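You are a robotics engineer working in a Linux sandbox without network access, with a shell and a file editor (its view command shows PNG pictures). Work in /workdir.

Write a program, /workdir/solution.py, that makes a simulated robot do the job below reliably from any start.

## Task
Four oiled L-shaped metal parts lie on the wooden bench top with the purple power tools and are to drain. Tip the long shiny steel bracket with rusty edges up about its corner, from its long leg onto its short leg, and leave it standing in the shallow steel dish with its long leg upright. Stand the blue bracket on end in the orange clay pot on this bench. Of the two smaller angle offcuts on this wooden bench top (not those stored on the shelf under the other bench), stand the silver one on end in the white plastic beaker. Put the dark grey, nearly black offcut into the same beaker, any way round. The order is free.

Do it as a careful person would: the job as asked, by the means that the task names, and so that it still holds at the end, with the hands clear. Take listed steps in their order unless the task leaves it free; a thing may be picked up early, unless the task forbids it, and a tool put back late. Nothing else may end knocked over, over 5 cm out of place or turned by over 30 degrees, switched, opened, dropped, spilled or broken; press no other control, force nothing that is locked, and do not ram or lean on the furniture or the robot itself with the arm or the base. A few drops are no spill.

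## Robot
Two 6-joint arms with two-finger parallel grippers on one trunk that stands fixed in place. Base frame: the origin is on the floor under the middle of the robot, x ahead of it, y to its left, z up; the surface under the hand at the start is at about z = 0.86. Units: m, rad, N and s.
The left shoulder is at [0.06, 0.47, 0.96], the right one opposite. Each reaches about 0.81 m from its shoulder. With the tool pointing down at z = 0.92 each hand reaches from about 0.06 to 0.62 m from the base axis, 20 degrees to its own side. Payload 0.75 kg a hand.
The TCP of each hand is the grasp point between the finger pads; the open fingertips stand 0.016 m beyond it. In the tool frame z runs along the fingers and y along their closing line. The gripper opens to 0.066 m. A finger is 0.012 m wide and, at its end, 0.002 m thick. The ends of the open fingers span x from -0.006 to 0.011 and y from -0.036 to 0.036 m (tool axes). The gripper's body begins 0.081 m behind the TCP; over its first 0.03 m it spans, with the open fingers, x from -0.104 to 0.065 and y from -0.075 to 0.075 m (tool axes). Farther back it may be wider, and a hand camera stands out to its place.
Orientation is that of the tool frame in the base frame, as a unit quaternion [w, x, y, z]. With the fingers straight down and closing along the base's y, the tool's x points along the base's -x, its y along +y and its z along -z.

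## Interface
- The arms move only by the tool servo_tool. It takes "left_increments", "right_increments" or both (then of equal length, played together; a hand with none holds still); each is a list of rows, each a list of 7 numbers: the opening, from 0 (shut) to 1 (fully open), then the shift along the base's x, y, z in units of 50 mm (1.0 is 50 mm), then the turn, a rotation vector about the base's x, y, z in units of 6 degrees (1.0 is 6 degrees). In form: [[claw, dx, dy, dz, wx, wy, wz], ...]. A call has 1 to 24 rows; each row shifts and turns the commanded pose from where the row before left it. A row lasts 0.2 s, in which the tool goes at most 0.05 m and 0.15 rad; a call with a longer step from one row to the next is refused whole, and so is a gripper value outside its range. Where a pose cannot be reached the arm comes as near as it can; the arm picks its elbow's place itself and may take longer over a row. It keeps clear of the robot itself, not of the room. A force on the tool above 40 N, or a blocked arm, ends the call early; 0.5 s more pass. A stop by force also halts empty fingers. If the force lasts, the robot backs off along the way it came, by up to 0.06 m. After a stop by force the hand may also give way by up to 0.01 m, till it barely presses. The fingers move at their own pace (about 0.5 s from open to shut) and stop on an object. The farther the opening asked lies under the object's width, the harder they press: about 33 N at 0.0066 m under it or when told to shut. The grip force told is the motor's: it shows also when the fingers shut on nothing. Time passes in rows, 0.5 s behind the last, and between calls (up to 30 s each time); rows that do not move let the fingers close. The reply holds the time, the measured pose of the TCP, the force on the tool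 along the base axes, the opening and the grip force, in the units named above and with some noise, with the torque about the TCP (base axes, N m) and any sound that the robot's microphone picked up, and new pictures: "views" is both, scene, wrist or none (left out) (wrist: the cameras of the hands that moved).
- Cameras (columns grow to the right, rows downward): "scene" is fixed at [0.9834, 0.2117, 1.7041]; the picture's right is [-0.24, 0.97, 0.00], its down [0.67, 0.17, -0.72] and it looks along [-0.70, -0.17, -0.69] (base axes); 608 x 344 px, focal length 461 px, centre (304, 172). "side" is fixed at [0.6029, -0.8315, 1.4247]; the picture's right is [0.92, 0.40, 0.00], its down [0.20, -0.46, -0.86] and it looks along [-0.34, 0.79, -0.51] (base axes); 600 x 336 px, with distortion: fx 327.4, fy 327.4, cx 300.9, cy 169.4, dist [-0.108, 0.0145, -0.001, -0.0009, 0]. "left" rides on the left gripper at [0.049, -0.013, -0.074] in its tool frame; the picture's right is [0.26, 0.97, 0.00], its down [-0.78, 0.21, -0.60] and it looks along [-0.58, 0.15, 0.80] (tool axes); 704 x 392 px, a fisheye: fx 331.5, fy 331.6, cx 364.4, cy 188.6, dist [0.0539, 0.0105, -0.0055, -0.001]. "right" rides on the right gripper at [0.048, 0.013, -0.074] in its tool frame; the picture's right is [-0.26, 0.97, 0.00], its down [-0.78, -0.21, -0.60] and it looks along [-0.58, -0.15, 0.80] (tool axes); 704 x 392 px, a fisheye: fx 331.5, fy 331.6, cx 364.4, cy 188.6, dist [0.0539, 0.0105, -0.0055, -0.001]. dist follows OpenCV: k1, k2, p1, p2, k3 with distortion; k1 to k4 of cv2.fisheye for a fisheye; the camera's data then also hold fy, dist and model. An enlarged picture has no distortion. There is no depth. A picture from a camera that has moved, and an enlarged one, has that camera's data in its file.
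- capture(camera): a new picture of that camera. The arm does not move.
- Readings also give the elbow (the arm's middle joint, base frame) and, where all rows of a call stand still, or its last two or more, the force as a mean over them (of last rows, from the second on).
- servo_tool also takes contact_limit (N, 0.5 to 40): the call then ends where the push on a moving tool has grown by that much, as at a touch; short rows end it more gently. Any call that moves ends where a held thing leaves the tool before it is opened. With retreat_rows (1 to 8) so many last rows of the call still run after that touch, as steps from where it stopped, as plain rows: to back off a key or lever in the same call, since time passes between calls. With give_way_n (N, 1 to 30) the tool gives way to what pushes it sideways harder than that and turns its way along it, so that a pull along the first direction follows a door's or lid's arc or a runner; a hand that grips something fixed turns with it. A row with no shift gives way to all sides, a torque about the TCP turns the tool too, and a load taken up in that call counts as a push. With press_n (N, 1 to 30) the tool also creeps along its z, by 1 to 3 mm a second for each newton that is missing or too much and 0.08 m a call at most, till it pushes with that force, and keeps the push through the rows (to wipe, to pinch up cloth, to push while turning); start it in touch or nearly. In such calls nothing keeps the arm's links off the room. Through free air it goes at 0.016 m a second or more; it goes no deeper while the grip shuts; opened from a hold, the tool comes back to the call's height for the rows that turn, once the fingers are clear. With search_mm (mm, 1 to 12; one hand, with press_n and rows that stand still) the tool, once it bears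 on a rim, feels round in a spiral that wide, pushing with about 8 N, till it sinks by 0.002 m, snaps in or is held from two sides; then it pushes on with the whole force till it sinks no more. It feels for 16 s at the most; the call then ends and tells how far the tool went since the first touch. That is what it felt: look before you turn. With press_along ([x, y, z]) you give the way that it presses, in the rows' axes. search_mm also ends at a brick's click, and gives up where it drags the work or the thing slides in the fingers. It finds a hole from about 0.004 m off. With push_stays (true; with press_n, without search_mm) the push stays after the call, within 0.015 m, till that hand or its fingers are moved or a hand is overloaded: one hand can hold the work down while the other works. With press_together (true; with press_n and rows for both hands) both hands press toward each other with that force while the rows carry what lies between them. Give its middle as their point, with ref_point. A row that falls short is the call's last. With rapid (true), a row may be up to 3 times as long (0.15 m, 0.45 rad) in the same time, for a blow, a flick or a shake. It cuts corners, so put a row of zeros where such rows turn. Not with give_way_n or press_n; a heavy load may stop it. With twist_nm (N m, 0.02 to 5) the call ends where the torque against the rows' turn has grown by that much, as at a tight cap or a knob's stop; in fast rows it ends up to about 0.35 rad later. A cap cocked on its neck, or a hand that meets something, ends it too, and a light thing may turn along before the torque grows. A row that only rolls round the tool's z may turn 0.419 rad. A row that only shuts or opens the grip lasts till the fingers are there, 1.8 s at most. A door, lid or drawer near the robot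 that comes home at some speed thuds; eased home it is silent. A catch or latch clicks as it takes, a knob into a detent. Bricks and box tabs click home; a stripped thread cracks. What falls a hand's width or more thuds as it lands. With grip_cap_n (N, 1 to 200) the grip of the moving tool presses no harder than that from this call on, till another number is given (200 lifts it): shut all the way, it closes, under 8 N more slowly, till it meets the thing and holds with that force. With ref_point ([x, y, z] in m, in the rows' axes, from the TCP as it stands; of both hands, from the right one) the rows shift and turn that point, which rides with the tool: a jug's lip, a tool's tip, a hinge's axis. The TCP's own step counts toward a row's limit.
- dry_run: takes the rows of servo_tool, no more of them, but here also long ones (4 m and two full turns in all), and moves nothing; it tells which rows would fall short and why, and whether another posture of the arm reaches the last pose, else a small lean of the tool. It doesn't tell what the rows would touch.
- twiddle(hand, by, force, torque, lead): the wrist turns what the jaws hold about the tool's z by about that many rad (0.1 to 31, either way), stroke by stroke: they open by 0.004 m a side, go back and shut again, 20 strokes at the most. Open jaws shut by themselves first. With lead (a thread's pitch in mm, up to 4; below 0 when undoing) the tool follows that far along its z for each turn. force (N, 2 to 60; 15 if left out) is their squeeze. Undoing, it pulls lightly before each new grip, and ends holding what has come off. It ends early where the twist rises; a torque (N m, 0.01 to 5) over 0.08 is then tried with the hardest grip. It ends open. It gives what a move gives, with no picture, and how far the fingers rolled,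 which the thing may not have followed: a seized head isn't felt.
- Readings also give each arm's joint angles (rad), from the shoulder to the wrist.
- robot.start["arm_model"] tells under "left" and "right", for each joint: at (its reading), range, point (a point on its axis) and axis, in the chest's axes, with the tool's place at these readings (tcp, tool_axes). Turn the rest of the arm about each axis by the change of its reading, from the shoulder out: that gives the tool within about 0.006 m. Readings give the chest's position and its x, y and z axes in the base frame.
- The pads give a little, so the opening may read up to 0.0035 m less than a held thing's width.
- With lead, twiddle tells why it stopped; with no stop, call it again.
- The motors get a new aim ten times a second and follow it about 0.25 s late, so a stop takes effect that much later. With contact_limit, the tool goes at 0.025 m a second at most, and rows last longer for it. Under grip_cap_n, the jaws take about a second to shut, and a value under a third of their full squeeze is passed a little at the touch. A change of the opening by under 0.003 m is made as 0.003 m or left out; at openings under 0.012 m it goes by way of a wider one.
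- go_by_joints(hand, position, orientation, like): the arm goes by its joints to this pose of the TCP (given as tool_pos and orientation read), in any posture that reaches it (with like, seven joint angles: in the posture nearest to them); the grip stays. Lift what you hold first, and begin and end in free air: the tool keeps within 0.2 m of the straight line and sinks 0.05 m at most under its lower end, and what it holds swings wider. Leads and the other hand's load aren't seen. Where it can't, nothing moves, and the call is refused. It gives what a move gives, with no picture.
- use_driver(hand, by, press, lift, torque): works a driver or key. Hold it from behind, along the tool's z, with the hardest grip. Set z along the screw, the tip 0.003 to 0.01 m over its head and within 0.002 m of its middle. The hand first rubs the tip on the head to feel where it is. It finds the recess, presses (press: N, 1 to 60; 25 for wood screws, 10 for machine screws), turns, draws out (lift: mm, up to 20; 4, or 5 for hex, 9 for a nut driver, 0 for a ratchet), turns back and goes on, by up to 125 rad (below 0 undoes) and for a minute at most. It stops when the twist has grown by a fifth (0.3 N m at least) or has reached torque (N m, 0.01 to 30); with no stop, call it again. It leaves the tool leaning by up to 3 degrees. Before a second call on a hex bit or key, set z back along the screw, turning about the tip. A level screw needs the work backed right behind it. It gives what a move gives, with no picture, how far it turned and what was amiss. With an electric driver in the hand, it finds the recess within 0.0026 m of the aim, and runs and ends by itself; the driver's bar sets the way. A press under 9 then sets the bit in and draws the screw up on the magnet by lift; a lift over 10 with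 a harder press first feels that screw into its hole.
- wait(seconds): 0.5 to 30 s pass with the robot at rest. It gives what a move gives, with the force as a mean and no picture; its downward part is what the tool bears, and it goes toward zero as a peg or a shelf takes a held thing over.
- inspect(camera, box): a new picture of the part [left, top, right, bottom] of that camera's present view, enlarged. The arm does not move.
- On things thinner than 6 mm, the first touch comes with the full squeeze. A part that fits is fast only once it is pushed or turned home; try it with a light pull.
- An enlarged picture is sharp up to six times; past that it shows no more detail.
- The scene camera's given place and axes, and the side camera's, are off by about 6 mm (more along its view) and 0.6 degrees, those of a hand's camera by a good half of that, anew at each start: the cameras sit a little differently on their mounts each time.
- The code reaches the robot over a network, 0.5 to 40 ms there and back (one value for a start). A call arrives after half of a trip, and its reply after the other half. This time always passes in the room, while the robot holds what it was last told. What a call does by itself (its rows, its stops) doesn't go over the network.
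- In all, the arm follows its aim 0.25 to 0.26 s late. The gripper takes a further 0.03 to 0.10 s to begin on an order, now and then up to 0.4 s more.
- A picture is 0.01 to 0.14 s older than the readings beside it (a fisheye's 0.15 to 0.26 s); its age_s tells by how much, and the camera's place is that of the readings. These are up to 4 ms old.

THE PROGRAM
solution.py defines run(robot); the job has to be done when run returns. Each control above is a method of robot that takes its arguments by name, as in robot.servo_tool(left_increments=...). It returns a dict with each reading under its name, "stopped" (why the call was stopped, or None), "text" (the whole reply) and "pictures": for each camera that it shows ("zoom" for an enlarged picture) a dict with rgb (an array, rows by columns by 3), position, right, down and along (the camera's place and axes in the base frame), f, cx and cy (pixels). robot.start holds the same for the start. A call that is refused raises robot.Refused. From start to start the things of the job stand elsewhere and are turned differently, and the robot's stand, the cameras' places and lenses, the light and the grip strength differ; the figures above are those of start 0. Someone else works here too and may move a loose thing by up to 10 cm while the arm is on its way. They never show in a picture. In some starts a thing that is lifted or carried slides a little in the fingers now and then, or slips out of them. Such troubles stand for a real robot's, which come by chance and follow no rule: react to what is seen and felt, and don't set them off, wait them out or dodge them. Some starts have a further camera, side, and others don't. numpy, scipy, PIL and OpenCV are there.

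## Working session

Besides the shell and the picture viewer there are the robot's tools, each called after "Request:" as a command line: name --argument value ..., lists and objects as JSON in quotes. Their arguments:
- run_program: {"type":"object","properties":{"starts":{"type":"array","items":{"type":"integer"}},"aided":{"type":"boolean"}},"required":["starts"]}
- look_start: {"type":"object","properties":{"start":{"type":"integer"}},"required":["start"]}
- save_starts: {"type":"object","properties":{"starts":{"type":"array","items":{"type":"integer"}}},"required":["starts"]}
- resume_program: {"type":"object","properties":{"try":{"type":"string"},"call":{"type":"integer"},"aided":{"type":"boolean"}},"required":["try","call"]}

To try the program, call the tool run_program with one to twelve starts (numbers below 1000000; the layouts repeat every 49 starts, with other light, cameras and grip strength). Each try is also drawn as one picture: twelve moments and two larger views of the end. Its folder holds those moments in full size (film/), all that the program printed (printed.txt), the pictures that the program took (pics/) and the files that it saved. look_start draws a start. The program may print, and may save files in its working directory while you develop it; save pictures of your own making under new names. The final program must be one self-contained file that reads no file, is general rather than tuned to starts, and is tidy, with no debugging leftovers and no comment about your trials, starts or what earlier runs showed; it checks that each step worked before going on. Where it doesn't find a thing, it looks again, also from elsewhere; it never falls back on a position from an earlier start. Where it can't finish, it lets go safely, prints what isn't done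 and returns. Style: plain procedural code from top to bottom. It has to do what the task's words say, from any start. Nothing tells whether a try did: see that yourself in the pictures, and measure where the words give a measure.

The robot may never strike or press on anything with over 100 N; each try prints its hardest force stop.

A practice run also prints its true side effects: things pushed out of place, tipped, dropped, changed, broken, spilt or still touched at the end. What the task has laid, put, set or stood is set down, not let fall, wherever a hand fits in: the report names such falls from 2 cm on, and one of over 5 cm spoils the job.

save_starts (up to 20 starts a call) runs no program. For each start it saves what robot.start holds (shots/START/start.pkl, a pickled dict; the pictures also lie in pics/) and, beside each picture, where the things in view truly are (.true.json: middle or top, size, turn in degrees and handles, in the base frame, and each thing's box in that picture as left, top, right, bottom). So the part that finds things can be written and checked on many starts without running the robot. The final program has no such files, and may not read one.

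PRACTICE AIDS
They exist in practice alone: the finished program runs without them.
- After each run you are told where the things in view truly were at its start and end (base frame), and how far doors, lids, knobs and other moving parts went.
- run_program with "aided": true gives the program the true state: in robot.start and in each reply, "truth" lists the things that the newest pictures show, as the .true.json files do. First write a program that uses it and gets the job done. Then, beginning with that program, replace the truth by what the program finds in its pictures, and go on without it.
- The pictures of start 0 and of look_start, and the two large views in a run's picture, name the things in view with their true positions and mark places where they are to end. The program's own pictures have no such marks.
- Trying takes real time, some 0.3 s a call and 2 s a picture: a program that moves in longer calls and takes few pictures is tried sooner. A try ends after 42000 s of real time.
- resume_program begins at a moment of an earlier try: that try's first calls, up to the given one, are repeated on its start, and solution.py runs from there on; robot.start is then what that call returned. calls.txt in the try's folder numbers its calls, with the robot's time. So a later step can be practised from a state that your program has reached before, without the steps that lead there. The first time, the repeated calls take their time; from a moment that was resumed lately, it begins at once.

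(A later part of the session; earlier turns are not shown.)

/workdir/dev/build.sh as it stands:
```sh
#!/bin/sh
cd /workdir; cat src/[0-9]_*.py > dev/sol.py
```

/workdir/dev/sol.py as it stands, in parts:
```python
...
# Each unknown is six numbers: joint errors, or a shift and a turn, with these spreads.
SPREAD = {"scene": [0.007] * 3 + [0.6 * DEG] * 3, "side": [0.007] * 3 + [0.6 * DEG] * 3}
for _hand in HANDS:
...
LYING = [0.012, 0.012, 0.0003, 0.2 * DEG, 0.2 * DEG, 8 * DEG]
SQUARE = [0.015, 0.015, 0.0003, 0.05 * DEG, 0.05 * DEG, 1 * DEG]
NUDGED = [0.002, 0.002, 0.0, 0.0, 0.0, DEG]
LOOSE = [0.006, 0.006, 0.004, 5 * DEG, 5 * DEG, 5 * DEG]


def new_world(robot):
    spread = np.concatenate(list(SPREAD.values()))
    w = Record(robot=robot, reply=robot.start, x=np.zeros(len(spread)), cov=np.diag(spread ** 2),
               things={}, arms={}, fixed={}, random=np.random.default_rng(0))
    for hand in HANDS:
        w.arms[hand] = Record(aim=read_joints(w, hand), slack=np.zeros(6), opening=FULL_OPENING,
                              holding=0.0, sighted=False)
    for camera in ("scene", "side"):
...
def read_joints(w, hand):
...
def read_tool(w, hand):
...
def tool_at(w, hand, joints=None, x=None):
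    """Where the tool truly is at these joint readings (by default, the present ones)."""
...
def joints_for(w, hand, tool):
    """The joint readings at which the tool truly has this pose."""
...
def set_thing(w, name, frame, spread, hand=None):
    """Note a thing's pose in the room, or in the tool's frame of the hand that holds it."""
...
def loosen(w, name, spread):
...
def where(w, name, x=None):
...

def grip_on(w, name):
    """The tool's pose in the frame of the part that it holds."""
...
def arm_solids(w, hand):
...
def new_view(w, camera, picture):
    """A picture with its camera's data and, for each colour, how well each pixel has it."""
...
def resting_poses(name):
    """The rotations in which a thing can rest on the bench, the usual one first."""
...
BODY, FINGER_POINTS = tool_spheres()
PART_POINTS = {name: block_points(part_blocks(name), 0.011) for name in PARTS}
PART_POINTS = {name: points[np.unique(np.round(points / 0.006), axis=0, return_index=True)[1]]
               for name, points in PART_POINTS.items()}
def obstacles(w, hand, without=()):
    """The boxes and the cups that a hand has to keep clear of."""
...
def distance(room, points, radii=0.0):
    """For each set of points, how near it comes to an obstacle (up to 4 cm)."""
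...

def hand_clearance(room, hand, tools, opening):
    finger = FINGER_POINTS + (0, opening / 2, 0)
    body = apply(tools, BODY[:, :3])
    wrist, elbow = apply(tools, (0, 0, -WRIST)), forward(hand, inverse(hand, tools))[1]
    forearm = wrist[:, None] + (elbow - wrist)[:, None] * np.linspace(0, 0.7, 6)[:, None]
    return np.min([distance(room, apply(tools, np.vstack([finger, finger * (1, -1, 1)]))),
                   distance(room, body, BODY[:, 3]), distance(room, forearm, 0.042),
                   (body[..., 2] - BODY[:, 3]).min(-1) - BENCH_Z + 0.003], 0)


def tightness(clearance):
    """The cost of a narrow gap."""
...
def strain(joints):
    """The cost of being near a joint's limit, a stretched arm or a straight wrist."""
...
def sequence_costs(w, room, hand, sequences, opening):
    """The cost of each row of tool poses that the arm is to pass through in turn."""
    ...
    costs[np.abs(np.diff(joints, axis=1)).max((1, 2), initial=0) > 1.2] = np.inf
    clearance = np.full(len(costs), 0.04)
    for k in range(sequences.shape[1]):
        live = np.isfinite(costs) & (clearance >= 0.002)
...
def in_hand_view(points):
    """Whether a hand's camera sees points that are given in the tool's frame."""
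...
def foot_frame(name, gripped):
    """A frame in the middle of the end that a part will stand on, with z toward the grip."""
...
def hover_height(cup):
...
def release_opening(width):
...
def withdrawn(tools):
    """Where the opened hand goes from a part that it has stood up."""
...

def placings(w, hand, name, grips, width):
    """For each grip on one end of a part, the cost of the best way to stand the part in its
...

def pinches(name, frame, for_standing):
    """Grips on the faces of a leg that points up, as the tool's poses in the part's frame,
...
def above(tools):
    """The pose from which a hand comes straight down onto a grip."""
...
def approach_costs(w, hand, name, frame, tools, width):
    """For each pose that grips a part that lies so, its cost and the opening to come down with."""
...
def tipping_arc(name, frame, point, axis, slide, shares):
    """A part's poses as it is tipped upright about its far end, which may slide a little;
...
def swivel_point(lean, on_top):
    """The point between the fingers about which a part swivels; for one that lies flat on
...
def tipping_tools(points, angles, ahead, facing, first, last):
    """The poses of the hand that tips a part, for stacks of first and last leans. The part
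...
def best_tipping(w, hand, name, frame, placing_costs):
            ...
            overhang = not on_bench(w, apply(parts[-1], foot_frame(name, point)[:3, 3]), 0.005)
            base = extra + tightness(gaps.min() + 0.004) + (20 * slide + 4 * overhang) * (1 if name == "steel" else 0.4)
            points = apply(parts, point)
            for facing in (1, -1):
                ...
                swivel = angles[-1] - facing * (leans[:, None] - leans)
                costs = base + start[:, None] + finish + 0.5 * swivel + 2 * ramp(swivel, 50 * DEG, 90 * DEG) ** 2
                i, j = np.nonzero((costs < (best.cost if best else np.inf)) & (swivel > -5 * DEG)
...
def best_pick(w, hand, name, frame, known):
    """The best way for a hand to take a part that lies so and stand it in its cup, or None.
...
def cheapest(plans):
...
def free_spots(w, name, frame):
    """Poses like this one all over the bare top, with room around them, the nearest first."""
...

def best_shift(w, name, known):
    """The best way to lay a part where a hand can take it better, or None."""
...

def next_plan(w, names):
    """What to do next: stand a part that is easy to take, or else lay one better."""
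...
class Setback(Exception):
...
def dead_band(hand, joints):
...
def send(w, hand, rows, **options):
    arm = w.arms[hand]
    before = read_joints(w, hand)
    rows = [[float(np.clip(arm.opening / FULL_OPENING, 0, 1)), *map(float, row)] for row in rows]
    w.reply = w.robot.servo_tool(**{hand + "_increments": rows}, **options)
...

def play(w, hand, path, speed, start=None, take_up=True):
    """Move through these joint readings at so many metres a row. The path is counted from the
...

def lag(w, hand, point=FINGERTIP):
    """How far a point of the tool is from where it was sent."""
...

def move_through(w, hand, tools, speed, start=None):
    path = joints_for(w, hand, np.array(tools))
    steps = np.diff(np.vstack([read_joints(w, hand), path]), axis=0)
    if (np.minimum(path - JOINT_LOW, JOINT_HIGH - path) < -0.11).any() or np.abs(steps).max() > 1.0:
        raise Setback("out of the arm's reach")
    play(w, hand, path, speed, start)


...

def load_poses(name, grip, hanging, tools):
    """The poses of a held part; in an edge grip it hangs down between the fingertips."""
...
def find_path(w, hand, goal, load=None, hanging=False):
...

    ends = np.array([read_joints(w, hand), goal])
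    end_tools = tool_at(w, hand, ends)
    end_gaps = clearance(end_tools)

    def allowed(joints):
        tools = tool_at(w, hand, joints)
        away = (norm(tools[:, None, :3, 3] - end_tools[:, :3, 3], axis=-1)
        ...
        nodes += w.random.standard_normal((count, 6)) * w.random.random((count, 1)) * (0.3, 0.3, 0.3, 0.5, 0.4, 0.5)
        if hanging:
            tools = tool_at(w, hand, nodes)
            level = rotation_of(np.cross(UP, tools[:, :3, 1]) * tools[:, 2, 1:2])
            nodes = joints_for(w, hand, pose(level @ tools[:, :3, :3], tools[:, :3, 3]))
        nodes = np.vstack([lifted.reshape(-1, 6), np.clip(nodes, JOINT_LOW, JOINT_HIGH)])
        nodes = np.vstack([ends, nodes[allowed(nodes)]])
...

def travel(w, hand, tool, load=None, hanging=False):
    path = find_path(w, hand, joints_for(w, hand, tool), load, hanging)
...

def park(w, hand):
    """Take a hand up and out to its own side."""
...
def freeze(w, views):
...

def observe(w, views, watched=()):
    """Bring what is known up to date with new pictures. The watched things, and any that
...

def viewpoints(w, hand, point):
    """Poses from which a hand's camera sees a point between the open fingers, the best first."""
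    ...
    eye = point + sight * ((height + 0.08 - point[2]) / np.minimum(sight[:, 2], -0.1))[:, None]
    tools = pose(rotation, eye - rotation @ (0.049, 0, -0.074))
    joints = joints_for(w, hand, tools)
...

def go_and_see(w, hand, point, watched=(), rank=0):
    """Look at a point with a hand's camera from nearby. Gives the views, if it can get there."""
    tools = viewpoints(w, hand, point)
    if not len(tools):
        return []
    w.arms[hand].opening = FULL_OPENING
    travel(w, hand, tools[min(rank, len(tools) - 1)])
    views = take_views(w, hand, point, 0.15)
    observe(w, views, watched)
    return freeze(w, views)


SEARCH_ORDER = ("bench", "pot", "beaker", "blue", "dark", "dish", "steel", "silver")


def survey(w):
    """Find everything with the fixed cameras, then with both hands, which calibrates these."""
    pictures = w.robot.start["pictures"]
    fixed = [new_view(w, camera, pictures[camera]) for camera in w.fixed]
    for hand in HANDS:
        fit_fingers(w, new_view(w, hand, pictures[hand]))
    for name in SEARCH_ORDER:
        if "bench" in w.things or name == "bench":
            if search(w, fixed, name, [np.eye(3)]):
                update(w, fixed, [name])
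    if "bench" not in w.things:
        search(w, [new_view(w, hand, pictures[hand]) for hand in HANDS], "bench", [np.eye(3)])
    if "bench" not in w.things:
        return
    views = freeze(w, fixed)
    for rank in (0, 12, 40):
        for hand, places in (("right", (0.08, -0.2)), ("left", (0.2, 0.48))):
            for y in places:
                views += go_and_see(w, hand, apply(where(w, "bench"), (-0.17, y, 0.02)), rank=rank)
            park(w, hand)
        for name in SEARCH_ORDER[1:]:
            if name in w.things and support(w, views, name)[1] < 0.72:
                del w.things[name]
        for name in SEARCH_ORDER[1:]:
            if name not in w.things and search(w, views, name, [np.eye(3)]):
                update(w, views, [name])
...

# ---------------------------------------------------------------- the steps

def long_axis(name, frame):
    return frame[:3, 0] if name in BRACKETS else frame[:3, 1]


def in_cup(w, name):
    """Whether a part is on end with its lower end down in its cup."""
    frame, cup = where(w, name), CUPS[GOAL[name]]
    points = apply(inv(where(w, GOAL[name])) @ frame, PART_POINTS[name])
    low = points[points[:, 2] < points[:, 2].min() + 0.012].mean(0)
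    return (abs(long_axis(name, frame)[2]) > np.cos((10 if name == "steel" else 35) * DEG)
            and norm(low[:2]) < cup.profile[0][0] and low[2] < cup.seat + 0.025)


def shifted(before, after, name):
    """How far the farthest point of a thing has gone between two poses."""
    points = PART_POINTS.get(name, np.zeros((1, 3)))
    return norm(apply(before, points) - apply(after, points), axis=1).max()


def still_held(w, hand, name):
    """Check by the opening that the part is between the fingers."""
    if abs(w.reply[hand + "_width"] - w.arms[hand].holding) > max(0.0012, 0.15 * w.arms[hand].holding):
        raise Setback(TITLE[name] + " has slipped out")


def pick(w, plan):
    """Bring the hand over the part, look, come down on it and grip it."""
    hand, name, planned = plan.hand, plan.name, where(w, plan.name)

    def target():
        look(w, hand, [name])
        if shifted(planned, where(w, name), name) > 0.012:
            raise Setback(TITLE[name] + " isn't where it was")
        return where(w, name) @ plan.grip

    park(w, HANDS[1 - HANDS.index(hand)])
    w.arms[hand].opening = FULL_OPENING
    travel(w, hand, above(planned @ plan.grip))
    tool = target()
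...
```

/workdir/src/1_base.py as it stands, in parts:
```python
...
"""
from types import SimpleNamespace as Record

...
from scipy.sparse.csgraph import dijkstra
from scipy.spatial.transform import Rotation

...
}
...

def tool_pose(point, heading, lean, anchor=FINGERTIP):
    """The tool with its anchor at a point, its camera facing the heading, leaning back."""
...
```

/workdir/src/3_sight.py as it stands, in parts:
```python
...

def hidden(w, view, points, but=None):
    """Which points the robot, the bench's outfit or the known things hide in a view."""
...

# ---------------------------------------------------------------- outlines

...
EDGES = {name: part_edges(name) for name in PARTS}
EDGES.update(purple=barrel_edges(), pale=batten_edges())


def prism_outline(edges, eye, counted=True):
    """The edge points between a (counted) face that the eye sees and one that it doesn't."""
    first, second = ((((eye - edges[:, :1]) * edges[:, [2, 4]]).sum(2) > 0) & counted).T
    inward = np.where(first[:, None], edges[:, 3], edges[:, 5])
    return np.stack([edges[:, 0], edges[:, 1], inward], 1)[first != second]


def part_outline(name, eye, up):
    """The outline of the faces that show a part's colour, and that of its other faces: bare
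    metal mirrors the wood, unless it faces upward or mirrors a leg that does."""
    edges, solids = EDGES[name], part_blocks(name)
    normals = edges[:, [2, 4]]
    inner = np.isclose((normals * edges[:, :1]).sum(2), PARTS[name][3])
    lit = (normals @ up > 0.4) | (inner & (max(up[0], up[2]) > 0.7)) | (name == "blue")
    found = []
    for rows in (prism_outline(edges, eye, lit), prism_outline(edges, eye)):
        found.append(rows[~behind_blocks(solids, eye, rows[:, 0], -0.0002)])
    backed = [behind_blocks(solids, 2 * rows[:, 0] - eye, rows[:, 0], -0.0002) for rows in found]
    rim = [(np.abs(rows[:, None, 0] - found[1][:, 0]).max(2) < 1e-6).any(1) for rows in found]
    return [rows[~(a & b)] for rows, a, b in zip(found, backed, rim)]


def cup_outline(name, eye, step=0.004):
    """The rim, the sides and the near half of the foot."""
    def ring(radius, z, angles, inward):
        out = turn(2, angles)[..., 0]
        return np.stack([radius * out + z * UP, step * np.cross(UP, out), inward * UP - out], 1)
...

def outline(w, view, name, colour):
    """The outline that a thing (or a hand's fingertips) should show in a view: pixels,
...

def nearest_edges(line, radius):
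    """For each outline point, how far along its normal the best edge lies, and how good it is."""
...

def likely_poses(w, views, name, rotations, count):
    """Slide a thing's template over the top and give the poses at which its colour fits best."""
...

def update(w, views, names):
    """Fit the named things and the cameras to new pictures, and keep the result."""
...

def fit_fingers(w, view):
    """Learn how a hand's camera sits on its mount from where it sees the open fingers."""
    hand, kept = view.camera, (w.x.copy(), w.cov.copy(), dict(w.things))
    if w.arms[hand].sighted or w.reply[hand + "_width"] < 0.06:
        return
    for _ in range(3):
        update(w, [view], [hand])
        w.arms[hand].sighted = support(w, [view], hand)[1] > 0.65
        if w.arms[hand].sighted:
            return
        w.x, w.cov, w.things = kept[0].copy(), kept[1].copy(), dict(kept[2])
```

View /tmp/a.png

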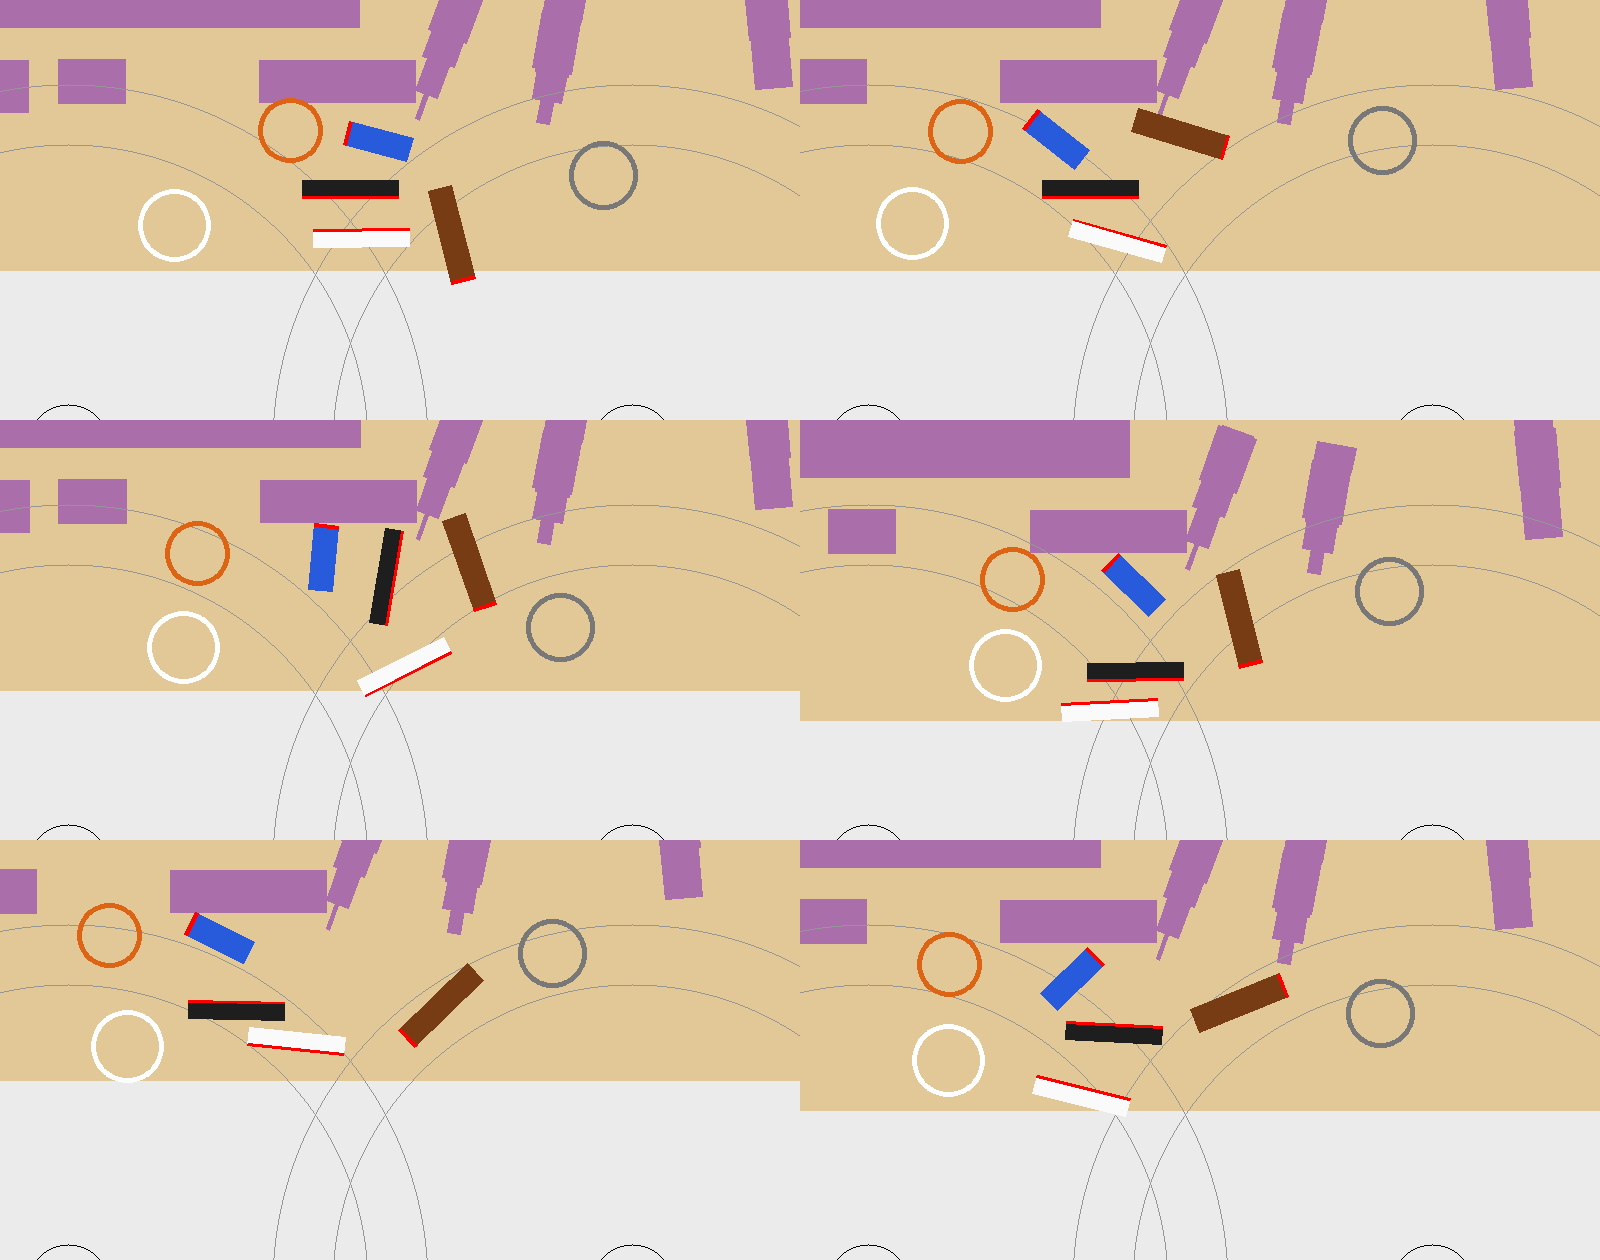

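```bash
cd /workdir; for r in 011_start3 011_start6; do grep -E '^END' runs/$r/printed.txt; grep -oE 'obs .*cpu [0-9.]+' runs/$r/printed.txt | awk '{s+=$NF;n++} END {print n,"obs cpu",s}'; grep -oE '^ +cpu [0-9]+' runs/$r/printed.txt | awk '{s+=$NF;n++} END {print n,"plan cpu",s}'; awk '{print $3}' runs/$r/calls.txt | sort | uniq -c | sort -rn | head -5; done; head -5 runs/011_start3/calls.txt; ls runs/011_start3 | head -30 | tr '\n' ' '
cd dev; sh build.sh; export OMP_NUM_THREADS=1 OPENBLAS_NUM_THREADS=1; cat > prof.py <<'E'
from t6 import *
import cProfile,pstats
pr=cProfile.Profile()
for i in (4,5,6,7,8):
    w,views,wa,tr=load('011_start3',i);pr.enable();S.observe(w,views,wa);pr.disable()
pstats.Stats(pr).sort_stats('cumtime').print_stats(22)
E
python prof.py | cut -c1-130 | tail -28
```

```text
END calls 334 t 666.4 real 1257 
41 obs cpu 286.9
9 plan cpu 3
    334 s
END calls 406 t 1085.4 real 2112 
58 obs cpu 605.2
14 plan cpu 22
    406 s
1 17.4 s servo_tool
2 17.4 s inspect
3 17.5 s inspect
4 17.5 s capture
5 24.6 s servo_tool
calls.txt film film.png log.pkl obs_00.jpg obs_00.pkl obs_01.jpg obs_01.pkl obs_02.jpg obs_02.pkl obs_03.jpg obs_03.pkl obs_04.jpg obs_04.pkl obs_05.jpg obs_05.pkl obs_06.jpg obs_06.pkl obs_07.jpg obs_07.pkl obs_08.jpg obs_08.pkl obs_09.jpg obs_09.pkl obs_10.jpg obs_10.pkl obs_11.jpg obs_11.pkl obs_12.jpg obs_12.pkl    Ordered by: cumulative time
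   List reduced from 258 to 22 due to restriction <22>

   ncalls  tottime  percall  cumtime  percall filename:lineno(function)
        5    0.000    0.000   33.048    6.610 /workdir/dev/sol.py:1373(observe)
        4    0.003    0.001   22.635    5.659 /workdir/dev/sol.py:773(search)
      510    0.018    0.000   18.786    0.037 /workdir/dev/sol.py:585(outlines)
     3129    1.686    0.001   18.767    0.006 /workdir/dev/sol.py:544(outline)
       46    1.462    0.032   13.674    0.297 /workdir/dev/sol.py:621(align)
        4    0.307    0.077   10.109    2.527 /workdir/dev/sol.py:724(likely_poses)
        6    0.001    0.000    9.740    1.623 /workdir/dev/sol.py:794(update)
       46    0.152    0.003    7.443    0.162 /workdir/dev/sol.py:648(refine)
     3210    0.180    0.000    7.319    0.002 /workdir/dev/sol.py:424(hidden)
   176263    6.967    0.000    6.967    0.000 {method 'reduce' of 'numpy.ufunc' objects}
     2064    1.520    0.001    6.707    0.003 /workdir/dev/sol.py:507(part_outline)
    11049    1.415    0.000    6.407    0.001 {built-in method builtins.sorted}
  5289334    4.992    0.000    4.992    0.000 /workdir/dev/sol.py:756(<lambda>)
    29572    0.023    0.000    4.365    0.000 {method 'max' of 'numpy.ndarray' objects}
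    25158    3.076    0.000    4.196    0.000 /workdir/dev/sol.py:247(behind_blocks)
     2118    0.785    0.000    3.352    0.002 {built-in method builtins.sum}
      768    0.034    0.000    3.166    0.004 /workdir/dev/sol.py:743(mean_at)
    47328    0.103    0.000    2.346    0.000 /workdir/dev/sol.py:745(<genexpr>)
    46560    0.035    0.000    2.232    0.000 /workdir/dev/sol.py:731(layer)
       84    0.003    0.000    1.810    0.022 /workdir/dev/sol.py:609(support)
```

```bash
cd /workdir; cp -r src /tmp/src_old; python - <<'E'
import re
p='src/3_sight.py';s=open(p).read()
def rep(a,b,n=1):
    global s
    assert s.count(a)>=1,a
    s=s.replace(a,b) if n==0 else s.replace(a,b,n)
a=s.index('def hidden(');b=s.index('# ---------------------------------------------------------------- outlines')
s=s[:a]+'''def hidden(w, view, eye, places, points):
    """Which points the robot and the things at these places hide from a view's eye."""
    if view.arms is None:
        view.arms = [solid for hand in HANDS for solid in arm_solids(w, hand)]
    out = behind_blocks(view.arms, eye, points, 0.0015 if view.camera in HANDS else 0.004)
    solids = []
    for name, frame in places.items():
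        if name in CUPS:
            out |= behind_wall(name, apply(inv(frame), eye), apply(inv(frame), points))
        else:
            solids += part_blocks(name, frame) if name in PARTS else blocks(OUTFIT, frame)
    return out | behind_blocks(solids, eye, points, 0.001) if solids else out


'''+s[b:]
a=s.index('def prism_outline(');b=s.index('def cup_outline(')
s=s[:a]+'''def prism_outline(edges, eye, counted=True):
    """Place, direction and inward direction of each edge point, and whether it lies between
    a (counted) face that the eye sees and one that it doesn't."""
    first, second = ((((eye - edges[:, :1]) * edges[:, [2, 4]]).sum(2) > 0) & counted).T
    inward = np.where(first[:, None], edges[:, 3], edges[:, 5])
    return np.stack([edges[:, 0], edges[:, 1], inward], 1), first != second


def part_outline(name, eye, up):
    """The outline of the faces that show a part's colour, and that of its other faces: bare
    metal mirrors the wood, unless it faces upward or mirrors a leg that does."""
    edges, solids = EDGES[name], part_blocks(name)
    points, normals = edges[:, 0], edges[:, [2, 4]]
    inner = np.isclose((normals * edges[:, :1]).sum(2), PARTS[name][3])
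    lit = (normals @ up > 0.4) | (inner & (max(up[0], up[2]) > 0.7)) | (name == "blue")
    lit |= ~inner & (name == "steel" and up[2] < RUST)
    (lit_rows, lit_rim), (rows, rim) = prism_outline(edges, eye, lit), prism_outline(edges, eye)
    backed = behind_blocks(solids, 2 * points - eye, points, -0.0002)
    keep = ~behind_blocks(solids, eye, points, -0.0002) & ~(backed & rim)
    return lit_rows[lit_rim & keep], rows[rim & keep]


RUST = -2


'''+s[b:]
a=s.index('def outline(w');b=s.index('def nearest_edges(')
s=s[:a]+'''def outline_rows(w, name, colour, eye, up):
    """The outline that has a thing's colour inside it, and the one that may have any."""
    if name in PARTS:
        return part_outline(name, eye, up)
    if name in CUPS:
        rows = cup_outline(name, eye)
    elif name in HANDS:
        rows = finger_outline(w.reply[name + "_width"])
    else:
        rows, rim = prism_outline(EDGES[colour], eye)
        if colour == "pale":
            rim &= ~behind_blocks(blocks(OUTFIT[1:]), eye, rows[:, 0], 0.0)
        rows = rows[rim]
    return rows, rows[:0]


def outline(w, view, name, colour, cameras, frames, others):
    """The outline that a thing (or a hand's fingertips) should show in a view: pixels, outward
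    normals, weights, and how the pixels move with each unknown. The cameras and frames are
    the present ones, followed by those after a small step in each unknown."""
    frame = inv(cameras[0]) @ frames[0]
    rows, mirrors = outline_rows(w, name, colour, inv(frame)[:3, 3], frames[0, 2, :3])
    rows, coloured = np.vstack([rows, mirrors]), np.arange(len(rows) + len(mirrors)) < len(rows)
    pixels = project(view.picture, apply(frame, rows[:, 0]))
    keep = coloured | (cdist(pixels, pixels[coloured]).min(1, initial=9) > 4)
    keep &= in_picture(view.picture, pixels)
    if name in COLOUR and keep.any():
        keep &= ~hidden(w, view, cameras[0, :3, 3], others, apply(frames[0], rows[:, 0]))
    if keep.sum() < 3:
        return None
    rows, points, pixels, coloured = rows[keep], rows[keep, 0], pixels[keep], coloured[keep]
    nearby = project(view.picture, apply(frame, points[:, None] + STEP * np.eye(3)))
    slope = np.swapaxes(nearby - pixels[:, None], 1, 2) / STEP
    tangent, inward = (np.einsum("nij,nj->ni", slope, rows[:, k]) for k in (1, 2))
    normals = unit(tangent)[:, ::-1] * (1, -1)
    normals *= -np.sign((normals * inward).sum(1))[:, None]
    change, about = (inv(cameras[1:] @ frame) @ frames[1:] - np.eye(4)) / STEP, middle_of(name)
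    motion = np.vstack([(change[:, :3, 3] + change[:, :3, :3] @ about).T,
                        change[:, 2, 1], change[:, 0, 2], change[:, 1, 0]])
    flow = np.concatenate([slope, np.cross((points - about)[:, None], slope)], -1)
    trust = np.where(coloured, 1, 0.4)
    return Record(view=view, pixels=pixels, normals=normals, flow=flow, motion=motion,
                  weight=trust * np.minimum(norm(tangent, axis=1) / 4, 1), coloured=coloured,
                  length=trust * norm(rows[:, 1], axis=1), colour=view.colours[colour])


def outlines(w, views, names):
    steps = w.x + STEP * np.vstack([np.zeros(len(w.x)), np.eye(len(w.x))])
    places = {name: where(w, name) for name in w.things}
    cameras = [np.broadcast_to(camera_at(w, view, steps), (len(steps), 4, 4)) for view in views]
    found = []
    for name in names:
        frames, others = where(w, name, steps), without(places, name)
        colours = ("purple", "pale") if name == "bench" else (COLOUR.get(name, "dark"),)
        found += [outline(w, view, name, colour, camera, frames, others)
                  for view, camera in zip(views, cameras) for colour in colours
                  if name in (view.camera, *COLOUR)]
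    return [line for line in found if line]


'''+s[b:]
rep('EDGES.update(purple=barrel_edges(), pale=batten_edges())\n','EDGES.update(purple=barrel_edges(), pale=batten_edges())\nSTEP = 1e-5\n')
a=s.index('def likely_poses(');b=s.index('def update(')
s=s[:a]+'''def colour_map(w, views, name, points):
    """How well the views that reach each point of a grid show a thing's colour there."""
    others = without({other: where(w, other) for other in w.things}, name)
    total, weights, rough = 0.1, 0.3, points[1::3, 1::3]
    for view in views:
        camera = camera_at(w, view)
        pixels = project(view.picture, apply(inv(camera), points))
        clear = ~hidden(w, view, camera[:3, 3], others, rough.reshape(-1, 3))
        weight = cv2.resize(np.float32(clear.reshape(rough.shape[:2])), pixels.shape[1::-1])
        weight *= in_picture(view.picture, pixels)
        total = total + weight * sample(view.colours[COLOUR[name]], pixels)
        weights = weights + weight
    return total / weights


def likely_poses(w, views, name, rotations):
    """Slide a thing's template over the top and give the poses at which its colour fits best."""
    cell, pad, low, high = 0.004, 80, (0.12, -0.76), (0.86, 0.76)
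    if name != "bench":
        low, high = np.add(FREE_TOP, where(w, "bench")[:2, 3]) + [[-0.04], [0.04]]
    xs, ys = np.arange(low[0], high[0], cell), np.arange(low[1], high[1], cell)
    cells = grid(xs, ys, [BENCH_Z]).reshape(len(xs), len(ys), 3)
    layers, peaks = {}, []

    def mean_at(points):
        steps = np.round(points / (cell, cell, 0.01)).astype(int) + (pad, pad, 0)
        for level in set(steps[:, 2]) - set(layers):
            layers[level] = np.pad(colour_map(w, views, name, cells + 0.01 * level * UP), pad)
        return sum(layers[k][i:i + len(xs), j:j + len(ys)] for i, j, k in steps) / len(steps)

    for rotation in rotations:
        frame, inside, ring = template(name, rotation)
        for spin in turn(2, np.arange(0, 360, 7.5 if name in PARTS else 360) * DEG):
            score = np.float32(mean_at(inside @ spin.T) - 0.7 * mean_at(ring @ spin.T))
            tops = (score == cv2.dilate(score, np.ones((9, 9)))) & (score > 0.1)
            scores, places = score[tops], cells[tops]
            peaks += [(scores[k], pose(spin, places[k]) @ frame) for k in np.argsort(-scores)[:4]]
    chosen, corners = [], 0.05 * np.eye(3)
    peaks.sort(key=lambda peak: -peak[0])
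    for score, frame in peaks:
        if len(chosen) >= (10 if name in PARTS else 4) or (chosen and score < 0.45 * peaks[0][0]):
            break
        gaps = [np.abs(apply(frame, corners) - apply(other, corners)).max() for other in chosen]
        if min(gaps, default=1) > 0.025 and has_room(w, name, frame):
            chosen += [frame] + [end_for_end(name, frame)] * (name in PARTS)
    return chosen


def remembered(w):
    return w.x.copy(), w.cov.copy(), dict(w.things)


def try_poses(w, views, name, frames, spread, needed, hand=None):
    """Fit a thing from each of these poses (in the tool's frame, if a hand holds it). Gives the
    best fit that shows the needed share of its outline and beats the present pose, or None."""
    def evidence():
        seen, share = support(w, views, name)
        return seen * (share - needed + 0.1) if share > needed else 0.0

    kept, winner = (w.x, w.cov, w.things), None
    best = max(1.1 * evidence() + 0.02 if name in w.things else 0, 0.035)
    for frame in frames:
        w.x, w.cov, w.things = kept[0].copy(), kept[1].copy(), dict(kept[2])
        set_thing(w, name, frame, spread, hand)
        mean = w.x.copy()
        align(w, views, [name], mean)
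        refine(w, views, [name], mean, (4, 3, 2))
        score, frame = evidence(), where(w, name)
        if score > best and (hand or has_room(w, name, frame)):
            best, winner = score, inv(where(w, hand)) @ frame if hand else frame
    w.x, w.cov, w.things = kept
    return winner


def search(w, views, name, rotations, needed=0.45):
    """Look all over the top for a thing that rests in one of these rotations."""
    frames = likely_poses(w, views, name, rotations)
    return try_poses(w, views, name, frames, SQUARE if name == "bench" else LYING, needed)


'''+s[b:]
a=s.index('\n\n\n\ndef fit_fingers')
s=s[:a]+'''

def fit_fingers(w, view):
    """Learn how a hand's camera sits on its mount from where it sees the open fingers."""
    hand = view.camera
    for _ in range(3):
        if w.arms[hand].sighted or w.reply[hand + "_width"] < 0.06:
            return
        kept = remembered(w)
        update(w, [view], [hand])
        w.arms[hand].sighted = support(w, [view], hand)[1] > 0.65
        if not w.arms[hand].sighted:
            w.x, w.cov, w.things = kept


'''
open(p,'w').write(s)

p='src/1_base.py';s=open(p).read()
rep('from scipy.spatial.transform','from scipy.spatial.distance import cdist\nfrom scipy.spatial.transform')
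rep('''def tool_pose(''','''def without(table, key):
    return {other: value for other, value in table.items() if other != key}


def tool_pose(''')
open(p,'w').write(s)
E
cat dev/build.sh; grep -n "without" src/*.py
```

```text
#!/bin/sh
cd /workdir; cat src/[0-9]_*.py > dev/sol.py
src/1_base.py:158:def without(table, key):
src/3_sight.py:231:        frames, others = where(w, name, steps), without(places, name)
src/3_sight.py:374:    others = without({other: where(w, other) for other in w.things}, name)
src/4_plan.py:23:def obstacles(w, hand, without=()):
src/4_plan.py:29:    names = [name for name in w.things if name not in without and not w.things[name].hand]
```

```bash
cd /workdir; python - <<'E'
def rep(a,b):
    global s
    assert s.count(a)==1,(s.count(a),a)
    s=s.replace(a,b)
def between(a,b,new):
    global s
    i=s.index(a);j=s.index(b,i) if b else len(s);s=s[:i]+new+s[j:]
p='src/2_world.py';s=open(p).read()
between('SPREAD = {','SLOT =','''ARM_SPREAD = {
    "": [0.005] * 3 + [0.35 * DEG] * 3,   # the camera on its mount
    " joints": [0.6 * DEG] * 3 + [2.5 * DEG] * 3,
    " base": [0.005] * 3 + [0.1 * DEG] * 3,
    " drift": [0.002] * 3 + [0.35 * DEG] * 3,
}
SPREAD = {**{camera: [0.007] * 3 + [0.6 * DEG] * 3 for camera in ("scene", "side")},
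          **{hand + kind: spread for hand in HANDS for kind, spread in ARM_SPREAD.items()},
          **{name: [0.0] * 6 for name in COLOUR}}
''')
rep('LOOSE = [0.006, 0.006, 0.004, 5 * DEG, 5 * DEG, 5 * DEG]\n','''LOOSE = [0.006, 0.006, 0.004, 5 * DEG, 5 * DEG, 5 * DEG]
GRIPPED = [0.003, 0.0005, 0.003, DEG, 4 * DEG, DEG]
SLIPPED = [0.007, 0.001, 0.007, 1.5 * DEG, 6 * DEG, 1.5 * DEG]
''')
rep('''things={}, arms={}, fixed={}, random=np.random.default_rng(0))''','''things={}, lost={}, unchecked=[], arms={}, fixed={}, moving=HANDS[0],
               random=np.random.default_rng(0))''')
rep('''holding=0.0, sighted=False)''','''holding=0.0, sighted=False, goal=None, failed=[])''')
rep('''def grip_on(''','''def load_of(w, hand):
    return next((name for name, thing in w.things.items() if thing.hand == hand), None)


def grip_on(''')
s=s.rstrip('\n')+'''


def long_axis(name, frame):
    return frame[..., :3, 0 if name in BRACKETS else 1]


def in_cup(w, name):
    """Whether a part stands free with its lower end down in its cup."""
    if name not in w.things or GOAL[name] not in w.things or w.things[name].hand:
        return False
    frame, cup = inv(where(w, GOAL[name])) @ where(w, name), CUPS[GOAL[name]]
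    points = apply(frame, PART_POINTS[name])
    low = points[points[:, 2] < points[:, 2].min() + 0.012].mean(0)
    return (abs(long_axis(name, frame)[2]) > np.cos((10 if name == "steel" else 35) * DEG)
            and norm(low[:2]) < cup.profile[0][0] and low[2] < cup.seat + 0.025)


def contents(w, cup):
    return [name for name in PARTS if GOAL[name] == cup and in_cup(w, name)]


'''
open(p,'w').write(s)

p='src/3_sight.py';s=open(p).read()
between('def try_poses(','def update(','''def try_poses(w, views, name, frames, spread, needed, hand=None, on_top=False):
    """Fit a thing from each of these poses (in the tool's frame, if a hand holds it). Gives the
    best fit that shows the needed share of its outline and beats the present pose, or None."""
    def evidence():
        seen, share = support(w, views, name)
        return seen * (share - 0.35), share

    kept, winner = (w.x, w.cov, w.things), None
    best = max(1.1 * evidence()[0] + 0.02 if name in w.things else 0, 0.04 if on_top else 0.01)
    for frame in frames:
        w.x, w.cov, w.things = kept[0].copy(), kept[1].copy(), dict(kept[2])
        set_thing(w, name, frame, spread, hand)
        mean = w.x.copy()
        align(w, views, [name], mean)
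        refine(w, views, [name], mean, (4, 3, 2))
        (score, share), frame = evidence(), where(w, name)
        if score > best and share > needed and (not on_top or has_room(w, name, frame)):
            best, winner = score, inv(where(w, hand)) @ frame if hand else frame
    w.x, w.cov, w.things = kept
    return winner


def search(w, views, name, rotations, needed=0.45):
    """Look all over the top for a thing that rests in one of these rotations."""
    frames = likely_poses(w, views, name, rotations)
    spread = SQUARE if name == "bench" else LYING
    return try_poses(w, views, name, frames, spread, needed, on_top=True)


def swivelled_poses(frame):
    """The poses to which a held part may have turned between the fingers."""
    return twist(np.outer(np.arange(-84, 85, 14) * DEG, (0, 0, 0, 0, 1, 0)), FINGERTIP) @ frame


def leaning_poses(name, frame):
    """The poses to which a part that stood so in its cup may have tipped."""
    corners = apply(frame, block_points(part_blocks(name), 1))
    foot = corners[corners[:, 2] < corners[:, 2].min() + 0.02]
    heading = np.arctan2(frame[1, 2], frame[0, 2])
    count, angles = (4, (25, 60, 80)) if name == "steel" else (6, (12, 24))
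    return [frame] + [twist(np.append(np.zeros(3), angle * DEG * np.cross(UP, ahead)),
                            foot[(foot @ ahead - foot[:, 2]).argmax()]) @ frame
                      for ahead in turn(2, heading + np.arange(count) * 2 * np.pi / count)[..., 0]
                      for angle in angles]


''')
open(p,'w').write(s)

p='src/4_plan.py';s=open(p).read()
rep('def obstacles(w, hand, without=()):','def obstacles(w, hand, but=()):')
rep('if name not in without and','if name not in but and')
between('def hand_clearance(','def tightness(','''def hand_clearance(room, hand, tools, opening):
    finger = FINGER_POINTS + (0, opening / 2, 0)
    fingers, body = apply(tools, np.vstack([finger, finger * (1, -1, 1)])), apply(tools, BODY[:, :3])
    wrist, elbow = apply(tools, (0, 0, -WRIST)), forward(hand, inverse(hand, tools))[1]
    forearm = wrist[:, None] + (elbow - wrist)[:, None] * np.linspace(0, 0.7, 6)[:, None]
    return np.min([distance(room, fingers), distance(room, body, BODY[:, 3]), distance(room, forearm, 0.042),
                   (body[..., 2] - BODY[:, 3]).min(-1) - BENCH_Z + 0.003,
                   np.where(fingers[..., 2].min(-1) < BENCH_Z - 0.006, -1, 1)], 0)


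''')
rep('''    clearance = np.full(len(costs), 0.04)
''','''    for failed in w.arms[hand].failed:
        costs += 1.5 * (np.abs(joints - failed).max(-1) < 0.15).any(-1)
    clearance = np.full(len(costs), 0.04)
''')
between('def placings(','def pinches(','''def stand_costs(w, hand, name, stood, grips, width):
    """The cost of standing a part in each of these poses in its cup's frame, with each grip."""
    cup, foot = GOAL[name], foot_frame(name, grips[0, :3, 3])
    parts, lift = where(w, cup) @ stood, hover_height(cup)
    room = obstacles(w, None, [name] + [cup] * (name in BRACKETS))
    fit = np.min([distance(room, apply(raised(parts, h), PART_POINTS[name])) for h in (0, lift / 2, lift)], 0)
    costs = tightness(fit + (0.004 if cup == "beaker" else 0))[:, None]
    costs = costs + 1.5 * ~in_hand_view(apply(inv(grips), foot[:3, 3]))
    good = np.isfinite(costs)
    if good.any():
        tools = (parts[:, None] @ grips)[good]
        sequences = np.stack([raised(tools, lift), raised(tools, lift / 2), tools, withdrawn(tools)], 1)
        costs[good] += sequence_costs(w, obstacles(w, None, [name]), hand, sequences, release_opening(width))
        costs[good] += 0.08 * np.abs(joints_for(w, hand, tools) - w.arms[hand].aim).sum(-1)
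    return costs


def placings(w, hand, name, grips, width):
    """For each grip on one end of a part, the cost of the best way to stand the part in its
    cup, and the part's pose there in the cup's frame."""
    cup = GOAL[name]
    offsets = 0.021 * turn(2, np.arange(8) * np.pi / 4)[..., 0] if cup == "beaker" else np.zeros((1, 3))
    feet = pose(turn(2, np.arange(0, 360, 10) * DEG)[:, None], offsets + CUPS[cup].seat * UP)
    stood = feet.reshape(-1, 4, 4) @ inv(foot_frame(name, grips[0, :3, 3]))
    costs = stand_costs(w, hand, name, stood, grips, width)
    return costs.min(0), stood[costs.argmin(0)]


''')
rep('''base = extra + tightness(gaps.min() + 0.004) + (20 * slide + 4 * overhang) * (1 if name == "steel" else 0.4)''',
'''base = extra + tightness(gaps.min() + 0.004)
            base += 150 * slide + 6 * overhang if name == "steel" else 8 * slide + 1.5 * overhang''')
rep('''costs = base + start[:, None] + finish + 0.5 * swivel + 2 * ramp(swivel, 50 * DEG, 90 * DEG) ** 2''',
'''costs = base + start[:, None] + finish + (0.5 + 30 * slide) * swivel
                costs += 2 * ramp(swivel, 50 * DEG, 90 * DEG) ** 2''')
between('def best_shift(','def next_plan(','''def edge_grips(name, frame):
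    """Grips across a bracket's long leg near its centre of mass, and their costs."""
    a, b, _, t = PARTS[name]
    offset, facing, lean = grid([-0.015, 0, 0.015], [0, np.pi], np.arange(-40, 41, 20) * DEG).T
    points = apply(frame, np.outer(a * a / (2 * (a + b - t)) + offset, (1, 0, 0)) + (0, 0, t / 2))
    tools = tool_pose(points, np.arctan2(frame[1, 0], frame[0, 0]) + facing, lean,
                      swivel_point(lean, points[:, 2].max() < BENCH_Z + 0.012))
    return inv(frame) @ tools, 0.5 + 40 * np.abs(offset) + 2 * lean ** 2


def lifting_ways(w, name):
    """The best few ways for each hand to lift a part as it lies, as plans without a place."""
    frame, ways = where(w, name), []
    kinds = [(*pinches(name, frame, False), PARTS[name][3], 4 * (name == "steel"))]
    if name in BRACKETS and abs(frame[2, 1]) < 0.3 and abs(frame[2, 0]) < 0.5:
        kinds.append((*edge_grips(name, frame), PARTS[name][2], 0))
    for grips, extra, width, more in kinds:
        for hand in HANDS if len(grips) else ():
            costs, openings = approach_costs(w, hand, name, frame, frame @ grips, width)
            costs += extra + more
            ways += [Record(cost=costs[k], hand=hand, name=name, kind="shift", width=width,
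                            grip=grips[k], opening=openings[k])
                     for k in np.argsort(costs)[:4] if np.isfinite(costs[k])]
    return ways


def laying_strain(w, hand, tools):
    return strain(joints_for(w, hand, np.stack([tools, above(tools)]))).max(0)


def best_shift(w, name, known):
    """The best way to lay a part where a hand can take it better, or None."""
    ways, (spots, effort) = lifting_ways(w, name), free_spots(w, name, where(w, name))
    if not ways or not len(spots):
        return None
    lay = np.array([way.cost + laying_strain(w, way.hand, spots @ way.grip) for way in ways])
    order = np.argsort(effort + lay.min(0) + 1.5 * w.random.random(len(spots)))
    best = None
    for count, k in enumerate(order[:200]):
        if not np.isfinite(lay[:, k].min()) or (best and count > (25 if best.then < 3 else 70)):
            break
        then = cheapest(best_pick(w, hand, name, spots[k], known) for hand in HANDS)
        for j in np.argsort(lay[:, k])[:5] if then else ():
            way, cost = ways[j], ways[j].cost + then.cost + effort[k]
            if np.isfinite(lay[j, k]) and (not best or cost < best.cost):
                cost += approach_costs(w, way.hand, name, spots[k], spots[k:k + 1] @ way.grip, way.width)[0][0]
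                if cost < (best.cost if best else np.inf):
                    best = Record(**{**vars(way), "cost": cost}, spot=spots[k], then=then.cost)
    return best


def spot_aside(w, hand, name, width):
    """The nearest place where the held part can be put down on the top, or None."""
    grip, here = grip_on(w, name), apply(where(w, name), middle_of(name))
    best, spot = np.inf, None
    for rank, rotation in enumerate(resting_poses(name)):
        rest = pose(position=(*here[:2], BENCH_Z)) @ template(name, rotation)[0]
        spots, effort = free_spots(w, name, rest)
        if not len(spots):
            continue
        effort = effort + laying_strain(w, hand, spots @ grip) + 2 * (rank not in (0, 4))
        for k in np.argsort(effort)[:40]:
            if effort[k] < best:
                cost = effort[k] + approach_costs(w, hand, name, spots[k], spots[k:k + 1] @ grip, width)[0][0]
                if cost < best:
                    best, spot = cost, spots[k]
    return spot


''')
s=s.rstrip('\n')+'\n\n\n'
open(p,'w').write(s)

p='src/5_move.py';s=open(p).read()
rep('''    arm = w.arms[hand]
    before = read_joints(w, hand)
''','''    arm, before, w.moving = w.arms[hand], read_joints(w, hand), hand
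''')
between('def play(','def lag(','''def paced(hand, path, speed):
    """Joint readings along a path, a row apart, with a gentle start and end."""
    fine = np.vstack([np.linspace(a, b, 12, endpoint=False) for a, b in zip(path, path[1:])] + [path[-1]])
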